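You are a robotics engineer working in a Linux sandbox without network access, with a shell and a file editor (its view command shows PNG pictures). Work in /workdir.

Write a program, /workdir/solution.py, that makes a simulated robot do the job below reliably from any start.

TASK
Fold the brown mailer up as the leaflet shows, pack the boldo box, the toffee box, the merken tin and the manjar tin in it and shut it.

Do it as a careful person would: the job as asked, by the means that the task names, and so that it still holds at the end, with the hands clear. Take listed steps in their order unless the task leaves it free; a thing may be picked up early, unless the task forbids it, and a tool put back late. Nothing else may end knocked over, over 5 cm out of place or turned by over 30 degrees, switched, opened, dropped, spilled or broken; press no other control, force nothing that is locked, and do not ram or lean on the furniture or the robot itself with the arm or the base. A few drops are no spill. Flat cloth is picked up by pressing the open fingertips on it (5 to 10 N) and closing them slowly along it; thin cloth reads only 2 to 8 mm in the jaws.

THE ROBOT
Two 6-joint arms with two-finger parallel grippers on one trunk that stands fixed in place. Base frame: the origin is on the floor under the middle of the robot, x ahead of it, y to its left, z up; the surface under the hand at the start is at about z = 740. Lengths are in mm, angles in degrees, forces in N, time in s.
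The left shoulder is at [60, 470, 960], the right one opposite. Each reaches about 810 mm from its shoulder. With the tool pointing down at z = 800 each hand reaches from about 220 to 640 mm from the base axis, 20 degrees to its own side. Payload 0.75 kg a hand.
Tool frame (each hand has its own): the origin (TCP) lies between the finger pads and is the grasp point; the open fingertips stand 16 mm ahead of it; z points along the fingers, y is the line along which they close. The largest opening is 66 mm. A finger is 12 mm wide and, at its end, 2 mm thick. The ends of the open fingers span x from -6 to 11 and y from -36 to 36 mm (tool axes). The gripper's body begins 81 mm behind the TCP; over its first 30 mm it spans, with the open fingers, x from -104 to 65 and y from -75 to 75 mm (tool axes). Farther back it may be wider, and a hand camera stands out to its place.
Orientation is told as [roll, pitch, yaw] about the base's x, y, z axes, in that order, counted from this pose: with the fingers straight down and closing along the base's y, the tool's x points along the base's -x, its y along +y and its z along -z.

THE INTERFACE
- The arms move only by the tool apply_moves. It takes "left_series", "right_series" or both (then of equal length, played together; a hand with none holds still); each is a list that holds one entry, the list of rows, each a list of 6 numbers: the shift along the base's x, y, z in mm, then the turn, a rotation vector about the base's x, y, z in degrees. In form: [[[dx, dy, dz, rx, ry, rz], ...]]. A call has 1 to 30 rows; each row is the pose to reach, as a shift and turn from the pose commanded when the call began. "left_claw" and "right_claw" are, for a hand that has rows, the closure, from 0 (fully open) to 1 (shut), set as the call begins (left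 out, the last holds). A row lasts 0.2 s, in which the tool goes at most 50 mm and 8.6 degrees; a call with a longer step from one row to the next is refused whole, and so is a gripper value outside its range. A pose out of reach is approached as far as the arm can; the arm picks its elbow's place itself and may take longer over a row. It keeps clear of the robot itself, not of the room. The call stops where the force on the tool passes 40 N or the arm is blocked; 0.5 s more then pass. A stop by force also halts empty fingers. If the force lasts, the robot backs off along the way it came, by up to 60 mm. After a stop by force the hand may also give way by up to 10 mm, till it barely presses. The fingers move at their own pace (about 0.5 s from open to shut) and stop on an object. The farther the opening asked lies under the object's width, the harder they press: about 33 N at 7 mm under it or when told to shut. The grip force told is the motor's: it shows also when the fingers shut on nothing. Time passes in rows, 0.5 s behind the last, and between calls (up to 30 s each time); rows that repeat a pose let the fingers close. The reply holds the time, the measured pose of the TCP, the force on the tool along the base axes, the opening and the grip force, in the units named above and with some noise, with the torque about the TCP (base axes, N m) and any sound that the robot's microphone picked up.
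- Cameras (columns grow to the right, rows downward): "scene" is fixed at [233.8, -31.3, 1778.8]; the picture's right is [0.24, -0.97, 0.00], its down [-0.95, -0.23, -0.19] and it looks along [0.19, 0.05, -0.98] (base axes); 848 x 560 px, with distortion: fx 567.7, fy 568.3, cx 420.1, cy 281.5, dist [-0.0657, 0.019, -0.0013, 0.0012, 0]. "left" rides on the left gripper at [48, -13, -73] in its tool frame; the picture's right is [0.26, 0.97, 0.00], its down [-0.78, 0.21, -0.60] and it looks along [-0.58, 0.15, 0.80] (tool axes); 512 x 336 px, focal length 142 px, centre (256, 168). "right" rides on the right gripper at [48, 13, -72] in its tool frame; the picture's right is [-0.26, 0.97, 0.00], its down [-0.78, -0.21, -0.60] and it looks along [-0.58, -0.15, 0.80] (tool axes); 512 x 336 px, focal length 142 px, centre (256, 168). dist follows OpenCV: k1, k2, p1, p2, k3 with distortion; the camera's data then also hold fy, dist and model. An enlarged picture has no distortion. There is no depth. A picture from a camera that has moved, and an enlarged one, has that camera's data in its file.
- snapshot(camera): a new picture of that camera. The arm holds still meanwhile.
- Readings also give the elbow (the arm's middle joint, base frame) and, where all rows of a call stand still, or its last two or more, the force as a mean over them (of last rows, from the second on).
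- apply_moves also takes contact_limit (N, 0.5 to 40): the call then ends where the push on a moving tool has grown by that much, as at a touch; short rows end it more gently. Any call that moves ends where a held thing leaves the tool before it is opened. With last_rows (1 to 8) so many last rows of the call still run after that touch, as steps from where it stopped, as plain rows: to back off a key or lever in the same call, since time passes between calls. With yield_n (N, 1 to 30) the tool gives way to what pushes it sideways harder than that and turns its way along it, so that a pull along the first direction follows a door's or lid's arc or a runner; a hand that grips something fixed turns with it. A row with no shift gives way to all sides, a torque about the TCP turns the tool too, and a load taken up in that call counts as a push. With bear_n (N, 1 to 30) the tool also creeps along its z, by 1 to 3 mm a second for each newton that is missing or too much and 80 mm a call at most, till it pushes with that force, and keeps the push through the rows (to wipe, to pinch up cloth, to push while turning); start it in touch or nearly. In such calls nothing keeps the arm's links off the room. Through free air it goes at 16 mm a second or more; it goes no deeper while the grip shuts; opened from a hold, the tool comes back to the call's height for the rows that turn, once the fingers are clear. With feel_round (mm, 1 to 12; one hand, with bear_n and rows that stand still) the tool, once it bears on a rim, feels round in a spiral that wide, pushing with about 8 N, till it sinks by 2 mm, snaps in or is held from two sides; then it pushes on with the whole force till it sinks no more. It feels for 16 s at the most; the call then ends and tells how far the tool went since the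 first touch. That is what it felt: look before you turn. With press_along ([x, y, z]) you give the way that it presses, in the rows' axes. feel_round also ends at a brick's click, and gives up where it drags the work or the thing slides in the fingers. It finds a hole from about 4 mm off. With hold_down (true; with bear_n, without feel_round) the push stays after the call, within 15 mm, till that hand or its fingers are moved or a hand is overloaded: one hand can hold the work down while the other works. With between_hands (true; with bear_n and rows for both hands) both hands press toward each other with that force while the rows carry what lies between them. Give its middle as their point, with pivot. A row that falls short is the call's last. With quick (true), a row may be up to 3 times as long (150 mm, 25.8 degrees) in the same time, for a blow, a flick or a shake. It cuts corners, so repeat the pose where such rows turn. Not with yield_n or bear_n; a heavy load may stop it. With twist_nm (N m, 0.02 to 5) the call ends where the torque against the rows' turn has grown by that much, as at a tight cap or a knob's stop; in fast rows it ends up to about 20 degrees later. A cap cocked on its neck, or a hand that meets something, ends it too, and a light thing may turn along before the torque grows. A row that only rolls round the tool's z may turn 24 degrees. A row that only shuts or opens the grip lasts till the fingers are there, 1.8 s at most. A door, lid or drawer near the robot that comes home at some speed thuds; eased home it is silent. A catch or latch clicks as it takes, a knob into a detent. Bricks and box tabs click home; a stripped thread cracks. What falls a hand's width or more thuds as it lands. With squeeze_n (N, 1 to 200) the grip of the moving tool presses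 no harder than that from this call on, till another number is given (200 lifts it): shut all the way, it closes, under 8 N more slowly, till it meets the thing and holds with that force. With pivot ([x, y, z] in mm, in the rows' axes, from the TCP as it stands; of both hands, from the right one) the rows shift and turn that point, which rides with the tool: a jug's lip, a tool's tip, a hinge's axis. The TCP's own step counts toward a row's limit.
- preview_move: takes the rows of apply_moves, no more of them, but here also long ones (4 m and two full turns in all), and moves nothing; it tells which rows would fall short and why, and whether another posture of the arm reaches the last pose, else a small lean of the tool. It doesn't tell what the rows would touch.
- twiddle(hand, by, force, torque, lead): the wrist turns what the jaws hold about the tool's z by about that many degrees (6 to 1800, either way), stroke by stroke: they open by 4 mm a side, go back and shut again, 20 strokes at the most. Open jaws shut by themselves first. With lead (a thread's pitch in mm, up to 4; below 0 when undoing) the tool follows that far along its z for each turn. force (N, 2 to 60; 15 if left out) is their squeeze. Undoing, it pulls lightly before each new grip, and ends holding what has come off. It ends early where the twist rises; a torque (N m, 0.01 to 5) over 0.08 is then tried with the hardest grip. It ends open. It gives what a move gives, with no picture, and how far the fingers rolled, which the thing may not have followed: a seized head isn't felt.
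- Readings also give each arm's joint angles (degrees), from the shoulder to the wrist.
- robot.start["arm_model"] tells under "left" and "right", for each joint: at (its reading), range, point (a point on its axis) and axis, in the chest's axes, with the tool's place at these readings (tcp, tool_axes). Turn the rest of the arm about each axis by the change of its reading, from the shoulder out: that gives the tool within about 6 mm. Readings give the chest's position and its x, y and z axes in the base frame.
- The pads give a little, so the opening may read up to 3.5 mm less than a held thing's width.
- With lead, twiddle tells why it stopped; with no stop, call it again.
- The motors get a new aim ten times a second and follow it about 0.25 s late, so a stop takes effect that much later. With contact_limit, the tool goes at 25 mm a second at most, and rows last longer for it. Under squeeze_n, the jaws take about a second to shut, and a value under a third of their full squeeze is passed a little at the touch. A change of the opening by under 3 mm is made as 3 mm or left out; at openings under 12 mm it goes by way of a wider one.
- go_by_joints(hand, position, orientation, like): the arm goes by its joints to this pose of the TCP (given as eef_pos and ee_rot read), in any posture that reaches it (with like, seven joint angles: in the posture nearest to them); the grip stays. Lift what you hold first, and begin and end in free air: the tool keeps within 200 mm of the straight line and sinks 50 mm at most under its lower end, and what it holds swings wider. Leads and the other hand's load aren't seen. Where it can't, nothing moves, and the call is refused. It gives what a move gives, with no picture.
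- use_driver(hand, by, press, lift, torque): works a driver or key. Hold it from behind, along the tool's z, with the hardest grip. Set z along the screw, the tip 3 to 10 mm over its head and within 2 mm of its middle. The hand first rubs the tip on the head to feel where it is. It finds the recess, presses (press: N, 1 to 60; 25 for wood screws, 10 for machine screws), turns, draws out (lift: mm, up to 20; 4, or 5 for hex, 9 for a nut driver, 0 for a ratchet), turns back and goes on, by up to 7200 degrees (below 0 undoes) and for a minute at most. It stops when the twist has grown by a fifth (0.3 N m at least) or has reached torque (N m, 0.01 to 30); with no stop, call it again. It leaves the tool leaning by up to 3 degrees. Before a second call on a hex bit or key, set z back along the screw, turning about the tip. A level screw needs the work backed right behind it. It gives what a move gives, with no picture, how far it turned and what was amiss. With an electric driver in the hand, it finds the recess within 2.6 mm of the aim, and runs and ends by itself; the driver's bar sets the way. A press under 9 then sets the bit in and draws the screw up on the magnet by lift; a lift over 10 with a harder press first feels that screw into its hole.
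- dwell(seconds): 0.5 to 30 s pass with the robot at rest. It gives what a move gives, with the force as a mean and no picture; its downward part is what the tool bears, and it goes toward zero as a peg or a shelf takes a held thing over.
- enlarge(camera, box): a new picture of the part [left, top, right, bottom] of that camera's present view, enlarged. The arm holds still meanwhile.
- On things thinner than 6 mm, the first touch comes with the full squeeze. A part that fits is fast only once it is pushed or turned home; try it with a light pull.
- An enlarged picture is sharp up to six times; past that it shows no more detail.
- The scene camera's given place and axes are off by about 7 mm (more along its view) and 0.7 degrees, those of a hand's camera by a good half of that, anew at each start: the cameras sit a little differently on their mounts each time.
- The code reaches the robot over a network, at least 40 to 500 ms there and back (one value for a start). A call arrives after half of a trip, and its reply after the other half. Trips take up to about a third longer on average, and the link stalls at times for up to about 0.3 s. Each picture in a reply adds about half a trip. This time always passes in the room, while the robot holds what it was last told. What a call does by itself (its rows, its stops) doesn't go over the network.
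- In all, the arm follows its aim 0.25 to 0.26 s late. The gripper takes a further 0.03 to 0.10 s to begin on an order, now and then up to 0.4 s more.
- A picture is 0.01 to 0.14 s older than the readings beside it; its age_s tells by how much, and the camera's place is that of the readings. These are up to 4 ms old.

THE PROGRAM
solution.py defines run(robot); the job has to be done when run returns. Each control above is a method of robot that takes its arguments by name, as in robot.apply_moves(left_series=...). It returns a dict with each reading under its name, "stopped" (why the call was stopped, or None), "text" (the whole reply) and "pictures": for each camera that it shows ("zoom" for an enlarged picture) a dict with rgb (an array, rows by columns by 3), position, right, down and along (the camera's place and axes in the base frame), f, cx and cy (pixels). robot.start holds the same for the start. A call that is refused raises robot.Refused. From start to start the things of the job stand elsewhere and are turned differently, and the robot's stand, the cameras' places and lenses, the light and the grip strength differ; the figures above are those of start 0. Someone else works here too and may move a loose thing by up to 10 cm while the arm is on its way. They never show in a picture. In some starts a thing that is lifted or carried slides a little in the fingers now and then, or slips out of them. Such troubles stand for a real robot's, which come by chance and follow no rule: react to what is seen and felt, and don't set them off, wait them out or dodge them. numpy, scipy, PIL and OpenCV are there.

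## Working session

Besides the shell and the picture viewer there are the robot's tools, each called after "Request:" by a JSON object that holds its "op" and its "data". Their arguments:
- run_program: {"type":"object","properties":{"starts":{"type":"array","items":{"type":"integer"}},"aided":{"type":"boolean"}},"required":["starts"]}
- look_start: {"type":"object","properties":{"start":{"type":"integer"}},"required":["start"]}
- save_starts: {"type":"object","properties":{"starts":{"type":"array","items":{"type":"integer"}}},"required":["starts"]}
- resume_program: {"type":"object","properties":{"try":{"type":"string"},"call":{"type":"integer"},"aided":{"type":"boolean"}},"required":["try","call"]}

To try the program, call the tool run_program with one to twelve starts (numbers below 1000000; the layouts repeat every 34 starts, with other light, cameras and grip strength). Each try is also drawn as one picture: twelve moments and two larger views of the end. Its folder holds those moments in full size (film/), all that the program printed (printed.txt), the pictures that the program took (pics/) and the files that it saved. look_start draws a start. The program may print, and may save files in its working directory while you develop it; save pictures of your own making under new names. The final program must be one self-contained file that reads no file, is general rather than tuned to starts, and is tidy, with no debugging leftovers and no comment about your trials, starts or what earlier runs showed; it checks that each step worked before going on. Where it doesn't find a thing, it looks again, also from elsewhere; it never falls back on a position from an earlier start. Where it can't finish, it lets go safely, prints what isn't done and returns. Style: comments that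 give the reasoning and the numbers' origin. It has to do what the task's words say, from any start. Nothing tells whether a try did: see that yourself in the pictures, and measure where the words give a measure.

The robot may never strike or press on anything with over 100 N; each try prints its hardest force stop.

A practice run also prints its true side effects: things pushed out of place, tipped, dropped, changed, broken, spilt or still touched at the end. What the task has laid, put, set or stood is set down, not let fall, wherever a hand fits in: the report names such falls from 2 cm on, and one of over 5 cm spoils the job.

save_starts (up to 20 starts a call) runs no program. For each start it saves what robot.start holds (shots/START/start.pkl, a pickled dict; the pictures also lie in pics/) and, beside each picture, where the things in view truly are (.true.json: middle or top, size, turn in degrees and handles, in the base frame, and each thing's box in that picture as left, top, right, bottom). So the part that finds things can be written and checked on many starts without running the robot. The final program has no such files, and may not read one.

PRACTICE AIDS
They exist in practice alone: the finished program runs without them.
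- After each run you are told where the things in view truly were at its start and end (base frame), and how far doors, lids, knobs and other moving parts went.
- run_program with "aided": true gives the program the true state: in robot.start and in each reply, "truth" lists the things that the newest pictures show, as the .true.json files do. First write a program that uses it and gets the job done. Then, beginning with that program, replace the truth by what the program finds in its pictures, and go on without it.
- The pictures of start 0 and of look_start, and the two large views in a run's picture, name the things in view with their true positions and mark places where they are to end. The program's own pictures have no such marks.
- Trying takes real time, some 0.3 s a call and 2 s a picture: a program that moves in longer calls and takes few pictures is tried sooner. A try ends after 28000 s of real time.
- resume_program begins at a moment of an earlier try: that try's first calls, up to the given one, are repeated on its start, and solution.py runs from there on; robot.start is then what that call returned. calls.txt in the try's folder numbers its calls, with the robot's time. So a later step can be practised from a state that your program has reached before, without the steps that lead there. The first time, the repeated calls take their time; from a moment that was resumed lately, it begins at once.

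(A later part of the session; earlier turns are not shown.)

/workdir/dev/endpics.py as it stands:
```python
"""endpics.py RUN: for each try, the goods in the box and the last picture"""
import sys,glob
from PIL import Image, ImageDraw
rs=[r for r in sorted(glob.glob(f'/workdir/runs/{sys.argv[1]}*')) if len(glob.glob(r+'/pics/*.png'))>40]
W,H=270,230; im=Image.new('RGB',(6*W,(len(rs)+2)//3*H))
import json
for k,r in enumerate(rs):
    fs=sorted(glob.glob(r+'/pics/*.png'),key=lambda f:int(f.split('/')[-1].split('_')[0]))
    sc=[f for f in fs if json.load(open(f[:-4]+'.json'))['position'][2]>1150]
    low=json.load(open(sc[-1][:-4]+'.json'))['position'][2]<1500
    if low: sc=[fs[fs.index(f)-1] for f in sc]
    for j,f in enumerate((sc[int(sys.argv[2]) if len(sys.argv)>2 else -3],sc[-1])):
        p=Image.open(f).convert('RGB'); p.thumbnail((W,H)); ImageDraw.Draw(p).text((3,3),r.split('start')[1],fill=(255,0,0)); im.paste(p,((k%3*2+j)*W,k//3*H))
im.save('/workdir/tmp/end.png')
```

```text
truly, at the end (base frame, mm): brown mailer middle [408.0, -1.0, 741.0], turned -83.0 degrees; boldo box middle [405.0, 16.0, 758.0], turned 7.0 degrees; brown mailer left wall top middle [395.0, 98.0, 801.0], turned to 83.8 degrees (shut 90.0, open 0.0); brown mailer right wall top middle [420.0, -101.0, 801.0], turned to 81.3 degrees (shut 90.0, open 0.0); brown mailer right front ear middle [388.0, -105.0, 770.0], turned to 89.5 degrees (shut 90.0, open 0.0); brown mailer left outer wall middle [395.0, 101.0, 771.0], turned to 89.6 degrees (shut 90.0, open 0.0); brown mailer left lid wing middle [397.0, 89.0, 777.0], turned to 92.2 degrees (shut 90.0, open 0.0); brown mailer right lid wing middle [420.0, -93.0, 776.0], turned to 90.0 degrees (shut 90.0, open 0.0); brown mailer right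 outer wall middle [421.0, -104.0, 771.0], turned to 89.6 degrees (shut 90.0, open 0.0); brown mailer left inner wall middle [396.0, 94.0, 772.0], turned to 95.5 degrees (shut 90.0, open 0.0); brown mailer right inner wall middle [420.0, -97.0, 773.0], turned to 97.9 degrees (shut 90.0, open 0.0); brown mailer left front ear middle [364.0, 94.0, 770.0], turned to 89.5 degrees (shut 90.0, open 0.0); brown mailer lid middle [408.0, -1.0, 798.0], turned to 91.1 degrees (shut 90.0, open 0.0); brown mailer front wall middle [351.0, -8.0, 771.0], turned to 89.1 degrees (shut 90.0, open 0.0); brown mailer tuck flap middle [354.0, -8.0, 770.0], turned to 88.4 degrees (shut 90.0, open 0.0); brown mailer back wall middle [463.0, 6.0, 771.0], turned to 91.3 degrees (shut 90.0, open 0.0)
truly, parts that move: brown mailer left back ear turns from 90 (shut) to 0 (open) degrees: 0 at the start, -1.2 to 139.2 on the way, 89.5 at the end; brown mailer left lid wing turns from 90 (shut) to 0 (open) degrees: 0 at the start, 0 to 154.1 on the way, 92.2 at the end; brown mailer left inner wall turns from 90 (shut) to 0 (open) degrees: 0 at the start, 0 to 109.2 on the way, 95.5 at the end; brown mailer left wall top turns from 90 (shut) to 0 (open) degrees: 0 at the start, -0.3 to 134.3 on the way, 83.8 at the end; brown mailer right outer wall turns from 90 (shut) to 0 (open) degrees: -0 at the start, -0 to 90.3 on the way, 89.6 at the end; brown mailer left outer wall turns from 90 (shut) to 0 (open) degrees: -0 at the start, -0.5 to 90.4 on the way, 89.6 at the end; brown mailer right wall top turns from 90 (shut) to 0 (open) degrees: 0 at the start, -0.3 to 133 on the way, 81.3 at the end; brown mailer right front ear turns from 90 (shut) to 0 (open) degrees: -0 at the start, -1.2 to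 130.4 on the way, 89.5 at the end
The mailer is folded, packed and shut.

start 2016: the program ran to its end; ended at 1864 s after 851 calls; force stops 0; side effects: none; picture: runs/105_start2016/film.png
truly, at the start (base frame, mm): brown mailer middle [362.0, -86.0, 741.0], turned -60.0 degrees; boldo box middle [335.0, 170.0, 755.0], turned 2.0 degrees; brown mailer inside top [366.0, -84.0, 743.0], turned -60.0 degrees; toffee box middle [419.0, 192.0, 751.0], turned 97.0 degrees; merken tin middle [310.0, -313.0, 755.0], turned -71.0 degrees; manjar tin middle [546.0, -286.0, 755.0], turned 173.0 degrees; brown mailer left back ear middle [374.0, 65.0, 741.0], turned to 0.0 degrees (shut 90.0, open 0.0); brown mailer left outer wall middle [296.0, 30.0, 741.0], turned to -0.0 degrees (shut 90.0, open 0.0); brown mailer left wall top middle [280.0, 59.0, 741.0], turned to 0.0 degrees (shut 90.0, open 0.0); brown mailer left inner wall middle [264.0, 87.0, 741.0], turned to 0.0 degrees (shut 90.0, open 0.0); brown mailer left lid wing middle [455.0, 98.0, 741.0], turned to 0.0 degrees (shut 90.0, open 0.0); brown mailer back wall middle [437.0, -43.0, 741.0], turned to -0.0 degrees (shut 90.0, open 0.0); brown mailer left front ear middle [227.0, -19.0, 741.0], turned to -0.0 degrees (shut 90.0, open 0.0); brown mailer lid middle [510.0, -1.0, 741.0], turned to -0.0 degrees (shut 90.0, open 0.0); brown mailer right front ear middle [351.0, -236.0, 741.0], turned to -0.0 degrees (shut 90.0, open 0.0); brown mailer front wall middle [288.0, -128.0, 741.0], turned to 0.0 degrees (shut 90.0, open 0.0)
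truly, at the end (base frame, mm): brown mailer middle [401.0, -1.0, 741.0], turned -87.0 degrees; boldo box middle [400.0, 15.0, 758.0], turned -176.0 degrees; brown mailer right wall top middle [406.0, -102.0, 801.0], turned to 81.0 degrees (shut 90.0, open 0.0); brown mailer left wall top middle [396.0, 99.0, 801.0], turned to 84.5 degrees (shut 90.0, open 0.0); brown mailer right lid wing middle [406.0, -92.0, 777.0], turned to 92.9 degrees (shut 90.0, open 0.0); brown mailer right outer wall middle [406.0, -105.0, 771.0], turned to 89.6 degrees (shut 90.0, open 0.0); brown mailer right front ear middle [374.0, -103.0, 770.0], turned to 89.5 degrees (shut 90.0, open 0.0); brown mailer right inner wall middle [406.0, -98.0, 773.0], turned to 98.2 degrees (shut 90.0, open 0.0); brown mailer left outer wall middle [396.0, 102.0, 771.0], turned to 89.6 degrees (shut 90.0, open 0.0); brown mailer left lid wing middle [397.0, 90.0, 777.0], turned to 92.3 degrees (shut 90.0, open 0.0); brown mailer left inner wall middle [396.0, 95.0, 772.0], turned to 94.8 degrees (shut 90.0, open 0.0); brown mailer left front ear middle [364.0, 97.0, 770.0], turned to 89.5 degrees (shut 90.0, open 0.0); brown mailer lid middle [401.0, -1.0, 798.0], turned to 91.1 degrees (shut 90.0, open 0.0); brown mailer front wall middle [344.0, -4.0, 771.0], turned to 89.1 degrees (shut 90.0, open 0.0); brown mailer tuck flap middle [347.0, -4.0, 770.0], turned to 88.5 degrees (shut 90.0, open 0.0); brown mailer back wall middle [457.0, 1.0, 771.0], turned to 91.3 degrees (shut 90.0, open 0.0)
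truly, parts that move: brown mailer left back ear turns from 90 (shut) to 0 (open) degrees: 0 at the start, -0.9 to 141.7 on the way, 89.5 at the end; brown mailer left outer wall turns from 90 (shut) to 0 (open) degrees: -0 at the start, -0.7 to 90.1 on the way, 89.6 at the end; brown mailer left wall top turns from 90 (shut) to 0 (open) degrees: 0 at the start, -0.3 to 136.1 on the way, 84.5 at the end; brown mailer left inner wall turns from 90 (shut) to 0 (open) degrees: 0 at the start, 0 to 108.5 on the way, 94.8 at the end; brown mailer left lid wing turns from 90 (shut) to 0 (open) degrees: 0 at the start, 0 to 154.3 on the way, 92.3 at the end; brown mailer back wall turns from 90 (shut) to 0 (open) degrees: -0 at the start, -0 to 137 on the way, 91.3 at the end; brown mailer left front ear turns from 90 (shut) to 0 (open) degrees: -0 at the start, -0.6 to 133 on the way, 89.5 at the end; brown mailer lid turns from 90 (shut) to 0 (open) degrees: -0 at the start, -1.6 to 91.1 on the way, 91.1 at the end
The mailer is folded, packed and shut.

start 2018: the program ran to its end; ended at 1859 s after 849 calls; force stops 0; side effects: none; picture: runs/105_start2018/film.png
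truly, at the start (base frame, mm): brown mailer middle [243.0, -43.0, 741.0], turned -113.0 degrees; boldo box middle [482.0, 114.0, 755.0], turned 118.0 degrees; brown mailer inside top [246.0, -44.0, 743.0], turned -113.0 degrees; toffee box middle [432.0, 291.0, 751.0], turned 77.0 degrees; merken tin middle [563.0, -426.0, 755.0], turned -55.0 degrees; manjar tin middle [476.0, -268.0, 755.0], turned -85.0 degrees; brown mailer left wall top middle [307.0, 110.0, 741.0], turned to 0.0 degrees (shut 90.0, open 0.0); brown mailer left outer wall middle [294.0, 80.0, 741.0], turned to -0.0 degrees (shut 90.0, open 0.0); brown mailer left inner wall middle [319.0, 140.0, 741.0], turned to 0.0 degrees (shut 90.0, open 0.0); brown mailer left back ear middle [369.0, 40.0, 741.0], turned to 0.0 degrees (shut 90.0, open 0.0); brown mailer right lid wing middle [357.0, -213.0, 741.0], turned to 0.0 degrees (shut 90.0, open 0.0); brown mailer left front ear middle [213.0, 105.0, 741.0], turned to -0.0 degrees (shut 90.0, open 0.0); brown mailer left lid wing middle [444.0, -4.0, 741.0], turned to 0.0 degrees (shut 90.0, open 0.0); brown mailer right back ear middle [273.0, -190.0, 741.0], turned to 0.0 degrees (shut 90.0, open 0.0); brown mailer back wall middle [322.0, -76.0, 741.0], turned to -0.0 degrees (shut 90.0, open 0.0); brown mailer lid middle [400.0, -108.0, 741.0], turned to -0.0 degrees (shut 90.0, open 0.0)
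truly, at the end (base frame, mm): brown mailer middle [407.0, -12.0, 741.0], turned -85.0 degrees; boldo box middle [399.0, 5.0, 758.0], turned 5.0 degrees; brown mailer right wall top middle [415.0, -112.0, 801.0], turned to 81.1 degrees (shut 90.0, open 0.0); brown mailer left wall top middle [399.0, 88.0, 801.0], turned to 84.2 degrees (shut 90.0, open 0.0); brown mailer right lid wing middle [414.0, -104.0, 776.0], turned to 89.0 degrees (shut 90.0, open 0.0); brown mailer right front ear middle [383.0, -115.0, 770.0], turned to 89.5 degrees (shut 90.0, open 0.0); brown mailer right outer wall middle [415.0, -115.0, 771.0], turned to 89.6 degrees (shut 90.0, open 0.0); brown mailer right inner wall middle [414.0, -108.0, 773.0], turned to 98.1 degrees (shut 90.0, open 0.0); brown mailer left lid wing middle [400.0, 80.0, 777.0], turned to 89.2 degrees (shut 90.0, open 0.0); brown mailer left outer wall middle [398.0, 91.0, 771.0], turned to 89.6 degrees (shut 90.0, open 0.0); brown mailer left inner wall middle [399.0, 84.0, 772.0], turned to 95.1 degrees (shut 90.0, open 0.0); brown mailer left front ear middle [367.0, 85.0, 770.0], turned to 89.5 degrees (shut 90.0, open 0.0); brown mailer lid middle [407.0, -12.0, 798.0], turned to 91.1 degrees (shut 90.0, open 0.0); brown mailer front wall middle [350.0, -17.0, 771.0], turned to 89.1 degrees (shut 90.0, open 0.0); brown mailer tuck flap middle [353.0, -17.0, 770.0], turned to 88.4 degrees (shut 90.0, open 0.0); brown mailer back wall middle [462.0, -8.0, 771.0], turned to 91.3 degrees (shut 90.0, open 0.0)
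truly, parts that move: brown mailer left wall top turns from 90 (shut) to 0 (open) degrees: 0 at the start, -0.3 to 134.8 on the way, 84.2 at the end; brown mailer left outer wall turns from 90 (shut) to 0 (open) degrees: -0 at the start, -0.6 to 90.4 on the way, 89.6 at the end; brown mailer left inner wall turns from 90 (shut) to 0 (open) degrees: 0 at the start, 0 to 104.5 on the way, 95.1 at the end; brown mailer left back ear turns from 90 (shut) to 0 (open) degrees: 0 at the start, -1.1 to 137.1 on the way, 89.5 at the end; brown mailer right lid wing turns from 90 (shut) to 0 (open) degrees: 0 at the start, 0 to 149 on the way, 89 at the end; brown mailer left front ear turns from 90 (shut) to 0 (open) degrees: -0 at the start, -0.6 to 134.6 on the way, 89.5 at the end; brown mailer left lid wing turns from 90 (shut) to 0 (open) degrees: 0 at the start, 0 to 149.3 on the way, 89.2 at the end; brown mailer right back ear turns from 90 (shut) to 0 (open) degrees: 0 at the start, -1.2 to 135.8 on the way, 89.5 at the end
raising the front wall: the wall stayed flat; looking again
The mailer is folded, packed and shut.

start 2021: the program ran to its end; ended at 2092 s after 825 calls; force stops 0; side effects: none; picture: runs/105_start2021/film.png
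truly, at the start (base frame, mm): brown mailer middle [344.0, 85.0, 741.0], turned -105.0 degrees; boldo box middle [422.0, 418.0, 755.0], turned 140.0 degrees; brown mailer inside top [348.0, 84.0, 743.0], turned -105.0 degrees; toffee box middle [595.0, 272.0, 751.0], turned -176.0 degrees; merken tin middle [436.0, -213.0, 755.0], turned -88.0 degrees; manjar tin middle [558.0, -184.0, 755.0], turned -45.0 degrees; brown mailer left wall top middle [386.0, 245.0, 741.0], turned to 0.0 degrees (shut 90.0, open 0.0); brown mailer left inner wall middle [394.0, 276.0, 741.0], turned to 0.0 degrees (shut 90.0, open 0.0); brown mailer left outer wall middle [378.0, 213.0, 741.0], turned to -0.0 degrees (shut 90.0, open 0.0); brown mailer left back ear middle [458.0, 184.0, 741.0], turned to 0.0 degrees (shut 90.0, open 0.0); brown mailer left front ear middle [294.0, 227.0, 741.0], turned to -0.0 degrees (shut 90.0, open 0.0); brown mailer left lid wing middle [538.0, 151.0, 741.0], turned to 0.0 degrees (shut 90.0, open 0.0); brown mailer back wall middle [427.0, 63.0, 741.0], turned to -0.0 degrees (shut 90.0, open 0.0); brown mailer right outer wall middle [310.0, -44.0, 741.0], turned to -0.0 degrees (shut 90.0, open 0.0); brown mailer right wall top middle [302.0, -76.0, 741.0], turned to 0.0 degrees (shut 90.0, open 0.0); brown mailer front wall middle [261.0, 107.0, 741.0], turned to 0.0 degrees (shut 90.0, open 0.0)
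truly, at the end (base frame, mm): brown mailer middle [398.0, 2.0, 741.0], turned -83.0 degrees; boldo box middle [392.0, 14.0, 758.0], turned 11.0 degrees; brown mailer left wall top middle [385.0, 102.0, 801.0], turned to 85.3 degrees (shut 90.0, open 0.0); brown mailer right wall top middle [410.0, -97.0, 801.0], turned to 81.2 degrees (shut 90.0, open 0.0); brown mailer left lid wing middle [386.0, 93.0, 777.0], turned to 90.9 degrees (shut 90.0, open 0.0); brown mailer left outer wall middle [384.0, 105.0, 771.0], turned to 89.5 degrees (shut 90.0, open 0.0); brown mailer left inner wall middle [385.0, 98.0, 772.0], turned to 94.0 degrees (shut 90.0, open 0.0); brown mailer right front ear middle [379.0, -101.0, 770.0], turned to 89.5 degrees (shut 90.0, open 0.0); brown mailer right lid wing middle [410.0, -88.0, 777.0], turned to 92.0 degrees (shut 90.0, open 0.0); brown mailer right outer wall middle [411.0, -101.0, 771.0], turned to 89.6 degrees (shut 90.0, open 0.0); brown mailer left front ear middle [353.0, 97.0, 770.0], turned to 89.5 degrees (shut 90.0, open 0.0); brown mailer right inner wall middle [410.0, -94.0, 773.0], turned to 98.0 degrees (shut 90.0, open 0.0); brown mailer lid middle [398.0, 2.0, 798.0], turned to 91.1 degrees (shut 90.0, open 0.0); brown mailer front wall middle [341.0, -5.0, 771.0], turned to 89.1 degrees (shut 90.0, open 0.0); brown mailer tuck flap middle [344.0, -5.0, 770.0], turned to 88.4 degrees (shut 90.0, open 0.0); brown mailer back wall middle [453.0, 9.0, 771.0], turned to 91.3 degrees (shut 90.0, open 0.0)
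truly, parts that move: brown mailer left wall top turns from 90 (shut) to 0 (open) degrees: 0 at the start, -0.3 to 133.8 on the way, 85.3 at the end; brown mailer left inner wall turns from 90 (shut) to 0 (open) degrees: 0 at the start, 0 to 103.5 on the way, 94 at the end; brown mailer left outer wall turns from 90 (shut) to 0 (open) degrees: -0 at the start, -0.6 to 90.3 on the way, 89.5 at the end; brown mailer left back ear turns from 90 (shut) to 0 (open) degrees: 0 at the start, -1.2 to 137.9 on the way, 89.5 at the end; brown mailer left front ear turns from 90 (shut) to 0 (open) degrees: -0 at the start, -0.5 to 132.5 on the way, 89.5 at the end; brown mailer left lid wing turns from 90 (shut) to 0 (open) degrees: 0 at the start, 0 to 152.1 on the way, 90.9 at the end; brown mailer back wall turns from 90 (shut) to 0 (open) degrees: -0 at the start, -0 to 137.3 on the way, 91.3 at the end; brown mailer right outer wall turns from 90 (shut) to 0 (open) degrees: -0 at the start, -0.1 to 89.9 on the way, 89.6 at the end
The mailer is folded, packed and shut.

start 2024: the program ran to its end; ended at 1747 s after 851 calls; force stops 0; side effects: none; picture: runs/105_start2024/film.png
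truly, at the start (base frame, mm): brown mailer middle [291.0, 43.0, 741.0], turned -103.0 degrees; boldo box middle [465.0, 224.0, 755.0], turned -11.0 degrees; brown mailer inside top [295.0, 42.0, 743.0], turned -103.0 degrees; toffee box middle [329.0, 349.0, 751.0], turned 139.0 degrees; merken tin middle [583.0, -188.0, 755.0], turned -124.0 degrees; manjar tin middle [405.0, -208.0, 755.0], turned -101.0 degrees; brown mailer right back ear middle [345.0, -98.0, 741.0], turned to 0.0 degrees (shut 90.0, open 0.0); brown mailer right outer wall middle [260.0, -87.0, 741.0], turned to -0.0 degrees (shut 90.0, open 0.0); brown mailer right lid wing middle [431.0, -107.0, 741.0], turned to 0.0 degrees (shut 90.0, open 0.0); brown mailer right wall top middle [253.0, -119.0, 741.0], turned to 0.0 degrees (shut 90.0, open 0.0); brown mailer back wall middle [375.0, 23.0, 741.0], turned to -0.0 degrees (shut 90.0, open 0.0); brown mailer right inner wall middle [245.0, -150.0, 741.0], turned to 0.0 degrees (shut 90.0, open 0.0); brown mailer lid middle [457.0, 3.0, 741.0], turned to -0.0 degrees (shut 90.0, open 0.0); brown mailer right front ear middle [180.0, -59.0, 741.0], turned to -0.0 degrees (shut 90.0, open 0.0); brown mailer front wall middle [208.0, 62.0, 741.0], turned to 0.0 degrees (shut 90.0, open 0.0); brown mailer left wall top middle [329.0, 204.0, 741.0], turned to 0.0 degrees (shut 90.0, open 0.0)
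truly, at the end (base frame, mm): brown mailer middle [397.0, 2.0, 741.0], turned -87.0 degrees; boldo box middle [396.0, 19.0, 758.0], turned -175.0 degrees; brown mailer right wall top middle [402.0, -98.0, 801.0], turned to 80.9 degrees (shut 90.0, open 0.0); brown mailer left wall top middle [392.0, 102.0, 801.0], turned to 84.1 degrees (shut 90.0, open 0.0); brown mailer right lid wing middle [402.0, -89.0, 777.0], turned to 92.4 degrees (shut 90.0, open 0.0); brown mailer right outer wall middle [402.0, -101.0, 771.0], turned to 89.6 degrees (shut 90.0, open 0.0); brown mailer left lid wing middle [393.0, 93.0, 777.0], turned to 92.1 degrees (shut 90.0, open 0.0); brown mailer right front ear middle [370.0, -99.0, 770.0], turned to 89.5 degrees (shut 90.0, open 0.0); brown mailer left outer wall middle [392.0, 106.0, 771.0], turned to 89.6 degrees (shut 90.0, open 0.0); brown mailer right inner wall middle [402.0, -94.0, 773.0], turned to 98.3 degrees (shut 90.0, open 0.0); brown mailer left inner wall middle [392.0, 98.0, 772.0], turned to 95.2 degrees (shut 90.0, open 0.0); brown mailer left front ear middle [360.0, 101.0, 770.0], turned to 89.5 degrees (shut 90.0, open 0.0); brown mailer lid middle [397.0, 2.0, 798.0], turned to 91.1 degrees (shut 90.0, open 0.0); brown mailer front wall middle [340.0, -1.0, 771.0], turned to 89.1 degrees (shut 90.0, open 0.0); brown mailer tuck flap middle [343.0, -1.0, 770.0], turned to 88.4 degrees (shut 90.0, open 0.0); brown mailer back wall middle [453.0, 5.0, 771.0], turned to 91.3 degrees (shut 90.0, open 0.0)
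truly, parts that move: brown mailer right back ear turns from 90 (shut) to 0 (open) degrees: 0 at the start, -1.2 to 137.3 on the way, 89.5 at the end; brown mailer right outer wall turns from 90 (shut) to 0 (open) degrees: -0 at the start, -0.1 to 90 on the way, 89.6 at the end; brown mailer right lid wing turns from 90 (shut) to 0 (open) degrees: 0 at the start, 0 to 154.4 on the way, 92.4 at the end; brown mailer right wall top turns from 90 (shut) to 0 (open) degrees: 0 at the start, -0.2 to 134.7 on the way, 80.9 at the end; brown mailer back wall turns from 90 (shut) to 0 (open) degrees: -0 at the start, -0 to 137.5 on the way, 91.3 at the end; brown mailer right inner wall turns from 90 (shut) to 0 (open) degrees: 0 at the start, -0.1 to 106.3 on the way, 98.3 at the end; brown mailer lid turns from 90 (shut) to 0 (open) degrees: -0 at the start, -1 to 91.1 on the way, 91.1 at the end; brown mailer right front ear turns from 90 (shut) to 0 (open) degrees: -0 at the start, -1.3 to 132.4 on the way, 89.5 at the end
The mailer is folded, packed and shut.

start 2025: the program ran to its end; ended at 1782 s after 853 calls; force stops 0; side effects: none; picture: runs/105_start2025/film.png
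truly, at the start (base frame, mm): brown mailer middle [359.0, -94.0, 741.0], turned -60.0 degrees; boldo box middle [315.0, 292.0, 755.0], turned 10.0 degrees; brown mailer inside top [363.0, -92.0, 743.0], turned -60.0 degrees; toffee box middle [426.0, 164.0, 751.0], turned -170.0 degrees; merken tin middle [311.0, -391.0, 755.0], turned -29.0 degrees; manjar tin middle [578.0, -286.0, 755.0], turned -179.0 degrees; brown mailer left back ear middle [371.0, 57.0, 741.0], turned to 0.0 degrees (shut 90.0, open 0.0); brown mailer left outer wall middle [293.0, 22.0, 741.0], turned to -0.0 degrees (shut 90.0, open 0.0); brown mailer left wall top middle [277.0, 50.0, 741.0], turned to 0.0 degrees (shut 90.0, open 0.0); brown mailer left inner wall middle [261.0, 78.0, 741.0], turned to 0.0 degrees (shut 90.0, open 0.0); brown mailer right inner wall middle [458.0, -266.0, 741.0], turned to 0.0 degrees (shut 90.0, open 0.0); brown mailer left lid wing middle [451.0, 90.0, 741.0], turned to 0.0 degrees (shut 90.0, open 0.0); brown mailer right wall top middle [442.0, -238.0, 741.0], turned to 0.0 degrees (shut 90.0, open 0.0); brown mailer back wall middle [434.0, -51.0, 741.0], turned to -0.0 degrees (shut 90.0, open 0.0); brown mailer left front ear middle [224.0, -27.0, 741.0], turned to -0.0 degrees (shut 90.0, open 0.0); brown mailer right outer wall middle [425.0, -209.0, 741.0], turned to -0.0 degrees (shut 90.0, open 0.0)
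truly, at the end (base frame, mm): brown mailer middle [400.0, 3.0, 741.0], turned -86.0 degrees; boldo box middle [398.0, 16.0, 758.0], turned 6.0 degrees; brown mailer left wall top middle [393.0, 103.0, 801.0], turned to 83.1 degrees (shut 90.0, open 0.0); brown mailer right wall top middle [406.0, -97.0, 801.0], turned to 81.9 degrees (shut 90.0, open 0.0); brown mailer left lid wing middle [394.0, 94.0, 777.0], turned to 91.9 degrees (shut 90.0, open 0.0); brown mailer left outer wall middle [392.0, 106.0, 771.0], turned to 89.6 degrees (shut 90.0, open 0.0); brown mailer left inner wall middle [393.0, 99.0, 772.0], turned to 96.1 degrees (shut 90.0, open 0.0); brown mailer right lid wing middle [406.0, -88.0, 777.0], turned to 91.9 degrees (shut 90.0, open 0.0); brown mailer right outer wall middle [407.0, -100.0, 771.0], turned to 89.6 degrees (shut 90.0, open 0.0); brown mailer right front ear middle [375.0, -99.0, 770.0], turned to 89.5 degrees (shut 90.0, open 0.0); brown mailer left front ear middle [361.0, 101.0, 770.0], turned to 89.5 degrees (shut 90.0, open 0.0); brown mailer right inner wall middle [406.0, -93.0, 772.0], turned to 97.3 degrees (shut 90.0, open 0.0); brown mailer lid middle [400.0, 3.0, 798.0], turned to 91.1 degrees (shut 90.0, open 0.0); brown mailer front wall middle [343.0, -1.0, 771.0], turned to 89.1 degrees (shut 90.0, open 0.0); brown mailer tuck flap middle [346.0, 0.0, 770.0], turned to 88.5 degrees (shut 90.0, open 0.0); brown mailer back wall middle [455.0, 7.0, 771.0], turned to 91.3 degrees (shut 90.0, open 0.0)
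truly, parts that move: brown mailer left back ear turns from 90 (shut) to 0 (open) degrees: 0 at the start, -1.4 to 138.1 on the way, 89.5 at the end; brown mailer left outer wall turns from 90 (shut) to 0 (open) degrees: -0 at the start, -0.7 to 90 on the way, 89.6 at the end; brown mailer left wall top turns from 90 (shut) to 0 (open) degrees: 0 at the start, -0.3 to 135.6 on the way, 83.1 at the end; brown mailer left inner wall turns from 90 (shut) to 0 (open) degrees: 0 at the start, 0 to 107.4 on the way, 96.1 at the end; brown mailer right inner wall turns from 90 (shut) to 0 (open) degrees: 0 at the start, 0 to 107.6 on the way, 97.3 at the end; brown mailer left lid wing turns from 90 (shut) to 0 (open) degrees: 0 at the start, 0 to 153.7 on the way, 91.9 at the end; brown mailer right wall top turns from 90 (shut) to 0 (open) degrees: 0 at the start, -0.5 to 133.9 on the way, 81.9 at the end; brown mailer back wall turns from 90 (shut) to 0 (open) degrees: -0 at the start, -0 to 137.4 on the way, 91.3 at the end
The mailer is folded, packed and shut.

start 2032: the program ran to its end; ended at 1876 s after 823 calls; force stops 0; side effects: none; picture: runs/105_start2032/film.png
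truly, at the start (base frame, mm): brown mailer middle [357.0, -134.0, 741.0], turned -116.0 degrees; boldo box middle [329.0, 123.0, 755.0], turned -15.0 degrees; brown mailer inside top [361.0, -135.0, 743.0], turned -116.0 degrees; toffee box middle [536.0, 183.0, 751.0], turned -137.0 degrees; merken tin middle [711.0, -334.0, 755.0], turned 161.0 degrees; manjar tin middle [495.0, -454.0, 755.0], turned -145.0 degrees; brown mailer left front ear middle [334.0, 15.0, 741.0], turned to -0.0 degrees (shut 90.0, open 0.0); brown mailer left wall top middle [428.0, 16.0, 741.0], turned to 0.0 degrees (shut 90.0, open 0.0); brown mailer left outer wall middle [414.0, -14.0, 741.0], turned to -0.0 degrees (shut 90.0, open 0.0); brown mailer left inner wall middle [442.0, 45.0, 741.0], turned to 0.0 degrees (shut 90.0, open 0.0); brown mailer front wall middle [280.0, -97.0, 741.0], turned to 0.0 degrees (shut 90.0, open 0.0); brown mailer left back ear middle [487.0, -57.0, 741.0], turned to 0.0 degrees (shut 90.0, open 0.0); brown mailer right back ear middle [380.0, -283.0, 741.0], turned to 0.0 degrees (shut 90.0, open 0.0); brown mailer right wall top middle [286.0, -283.0, 741.0], turned to 0.0 degrees (shut 90.0, open 0.0); brown mailer right inner wall middle [272.0, -312.0, 741.0], turned to 0.0 degrees (shut 90.0, open 0.0); brown mailer right outer wall middle [300.0, -254.0, 741.0], turned to -0.0 degrees (shut 90.0, open 0.0)
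truly, at the end (base frame, mm): brown mailer middle [392.0, 1.0, 741.0], turned -87.0 degrees; boldo box middle [390.0, 17.0, 758.0], turned -176.0 degrees; brown mailer left wall top middle [386.0, 101.0, 801.0], turned to 83.0 degrees (shut 90.0, open 0.0); brown mailer right wall top middle [397.0, -99.0, 801.0], turned to 81.1 degrees (shut 90.0, open 0.0); brown mailer left lid wing middle [387.0, 91.0, 777.0], turned to 92.8 degrees (shut 90.0, open 0.0); brown mailer left outer wall middle [386.0, 104.0, 771.0], turned to 89.6 degrees (shut 90.0, open 0.0); brown mailer left inner wall middle [387.0, 97.0, 772.0], turned to 96.2 degrees (shut 90.0, open 0.0); brown mailer right lid wing middle [397.0, -91.0, 776.0], turned to 91.1 degrees (shut 90.0, open 0.0); brown mailer right outer wall middle [397.0, -103.0, 771.0], turned to 89.6 degrees (shut 90.0, open 0.0); brown mailer left front ear middle [354.0, 99.0, 770.0], turned to 89.5 degrees (shut 90.0, open 0.0); brown mailer right front ear middle [365.0, -101.0, 770.0], turned to 89.5 degrees (shut 90.0, open 0.0); brown mailer right inner wall middle [397.0, -96.0, 773.0], turned to 98.1 degrees (shut 90.0, open 0.0); brown mailer lid middle [392.0, 1.0, 798.0], turned to 91.1 degrees (shut 90.0, open 0.0); brown mailer front wall middle [335.0, -2.0, 771.0], turned to 89.1 degrees (shut 90.0, open 0.0); brown mailer tuck flap middle [338.0, -2.0, 770.0], turned to 88.5 degrees (shut 90.0, open 0.0); brown mailer back wall middle [448.0, 4.0, 771.0], turned to 91.3 degrees (shut 90.0, open 0.0)
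truly, parts that move: brown mailer left front ear turns from 90 (shut) to 0 (open) degrees: -0 at the start, -0.6 to 133.4 on the way, 89.5 at the end; brown mailer left wall top turns from 90 (shut) to 0 (open) degrees: 0 at the start, -0.3 to 132.8 on the way, 83 at the end; brown mailer left outer wall turns from 90 (shut) to 0 (open) degrees: -0 at the start, -0.5 to 90 on the way, 89.6 at the end; brown mailer left inner wall turns from 90 (shut) to 0 (open) degrees: 0 at the start, -0.1 to 109.3 on the way, 96.2 at the end; brown mailer front wall turns from 90 (shut) to 0 (open) degrees: 0 at the start, 0 to 137.1 on the way, 89.1 at the end; brown mailer left back ear turns from 90 (shut) to 0 (open) degrees: 0 at the start, -1.5 to 136.8 on the way, 89.5 at the end; brown mailer right back ear turns from 90 (shut) to 0 (open) degrees: 0 at the start, -1.2 to 137 on the way, 89.5 at the end; brown mailer right wall top turns from 90 (shut) to 0 (open) degrees: 0 at the start, -0.4 to 134.2 on the way, 81.1 at the end
The mailer is folded, packed and shut.
```

```bash
cd /workdir; cmp solution.py runs/105_start2032/solution.py && echo same; ls runs | tail -15; timeout 200 python3 dev/endpics.py 105; ls -la tmp/end.png; wc solution.py
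```

```text
same
104_start1051
104_start1052
104_start1053
105_start1050
105_start2002
105_start2008
105_start2010
105_start2013
105_start2015
105_start2016
105_start2018
105_start2021
105_start2024
105_start2025
105_start2032
-rw-r--r-- 1 agent agent 1568128 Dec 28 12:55 tmp/end.png
 1810 13297 97677 solution.py
```

View /workdir/tmp/end.png

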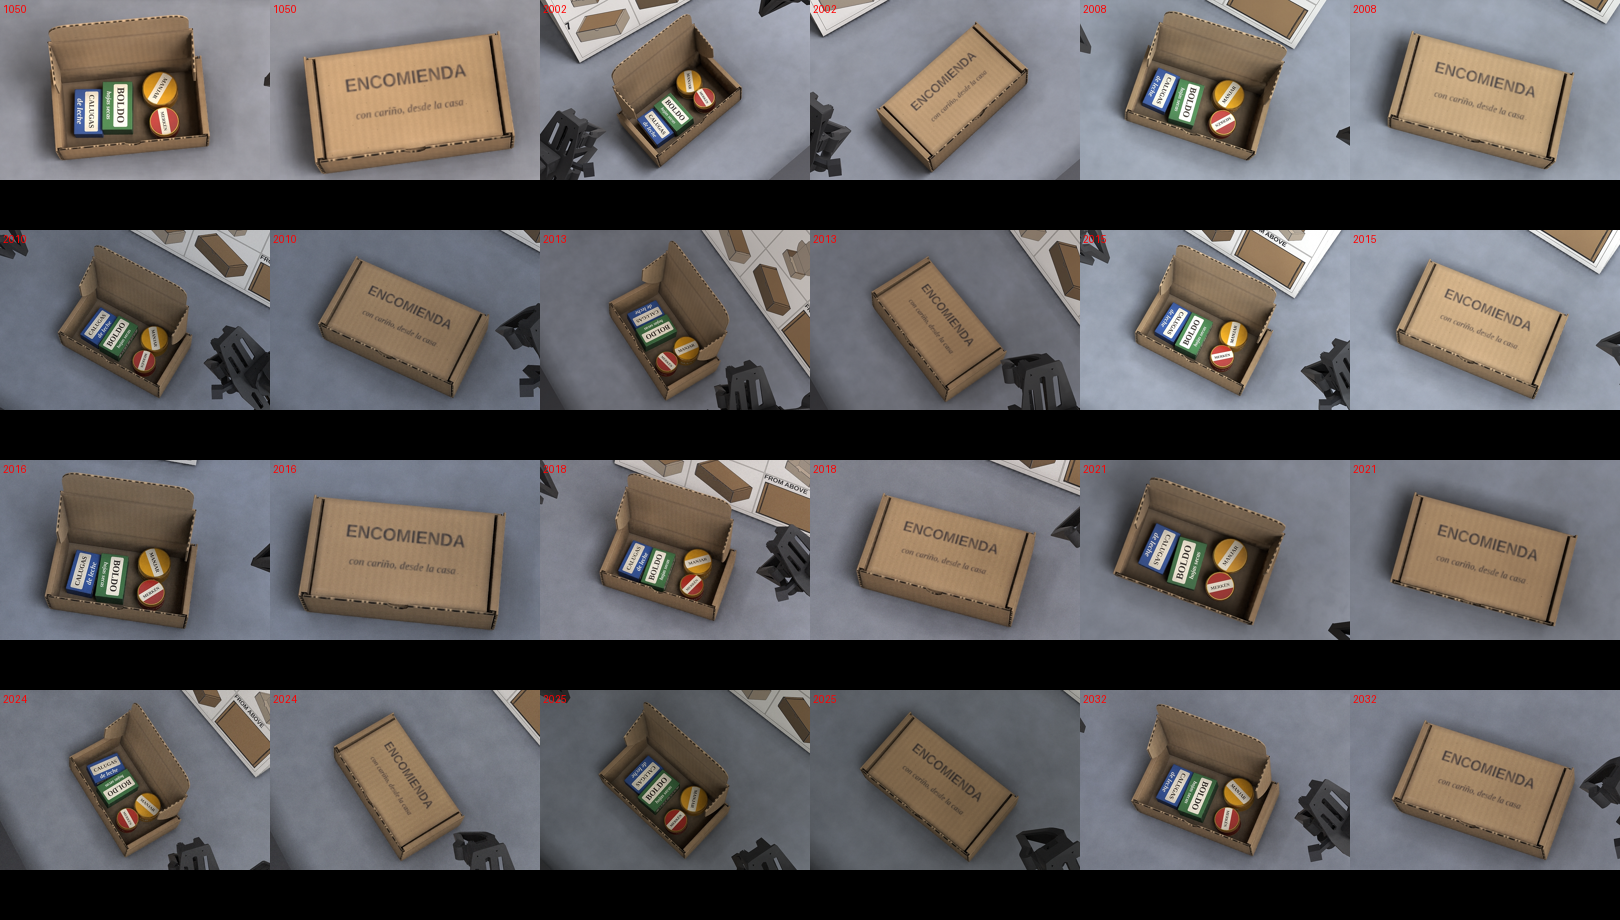

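```bash
cd /workdir; cat dev/endpics.py; for d in runs/105_*; do echo "== $d"; tail -4 $d/printed.txt; done; ls runs/105_start2032
```

```text
"""endpics.py RUN: for each try, the goods in the box and the last picture"""
import sys,glob
from PIL import Image, ImageDraw
rs=[r for r in sorted(glob.glob(f'/workdir/runs/{sys.argv[1]}*')) if len(glob.glob(r+'/pics/*.png'))>40]
W,H=270,230; im=Image.new('RGB',(6*W,(len(rs)+2)//3*H))
import json
for k,r in enumerate(rs):
    fs=sorted(glob.glob(r+'/pics/*.png'),key=lambda f:int(f.split('/')[-1].split('_')[0]))
    sc=[f for f in fs if json.load(open(f[:-4]+'.json'))['position'][2]>1150]
    low=json.load(open(sc[-1][:-4]+'.json'))['position'][2]<1500
    if low: sc=[fs[fs.index(f)-1] for f in sc]
    for j,f in enumerate((sc[int(sys.argv[2]) if len(sys.argv)>2 else -3],sc[-1])):
        p=Image.open(f).convert('RGB'); p.thumbnail((W,H)); ImageDraw.Draw(p).text((3,3),r.split('start')[1],fill=(255,0,0)); im.paste(p,((k%3*2+j)*W,k//3*H))
im.save('/workdir/tmp/end.png')
== runs/105_start1050
raising the front wall: the move was stopped: stopped in row 6 (right hand): the force on the tool passed its limit at 40 N (the readings are from after the stop); the commanded pose is now the measured one; looking again
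The mailer is folded, packed and shut.
== runs/105_start2002
The mailer is folded, packed and shut.
== runs/105_start2008
packing the manjar tin: the move was stopped: stopped in row 10 (right hand): the held thing left the tool; the commanded pose is now the measured one; looking again
The mailer is folded, packed and shut.
== runs/105_start2010
The mailer is folded, packed and shut.
== runs/105_start2013
The mailer is folded, packed and shut.
== runs/105_start2015
The mailer is folded, packed and shut.
== runs/105_start2016
The mailer is folded, packed and shut.
== runs/105_start2018
raising the front wall: the wall stayed flat; looking again
The mailer is folded, packed and shut.
== runs/105_start2021
The mailer is folded, packed and shut.
== runs/105_start2024
The mailer is folded, packed and shut.
== runs/105_start2025
The mailer is folded, packed and shut.
== runs/105_start2032
The mailer is folded, packed and shut.
calls.txt
film
film.png
pics
printed.txt
solution.py
```

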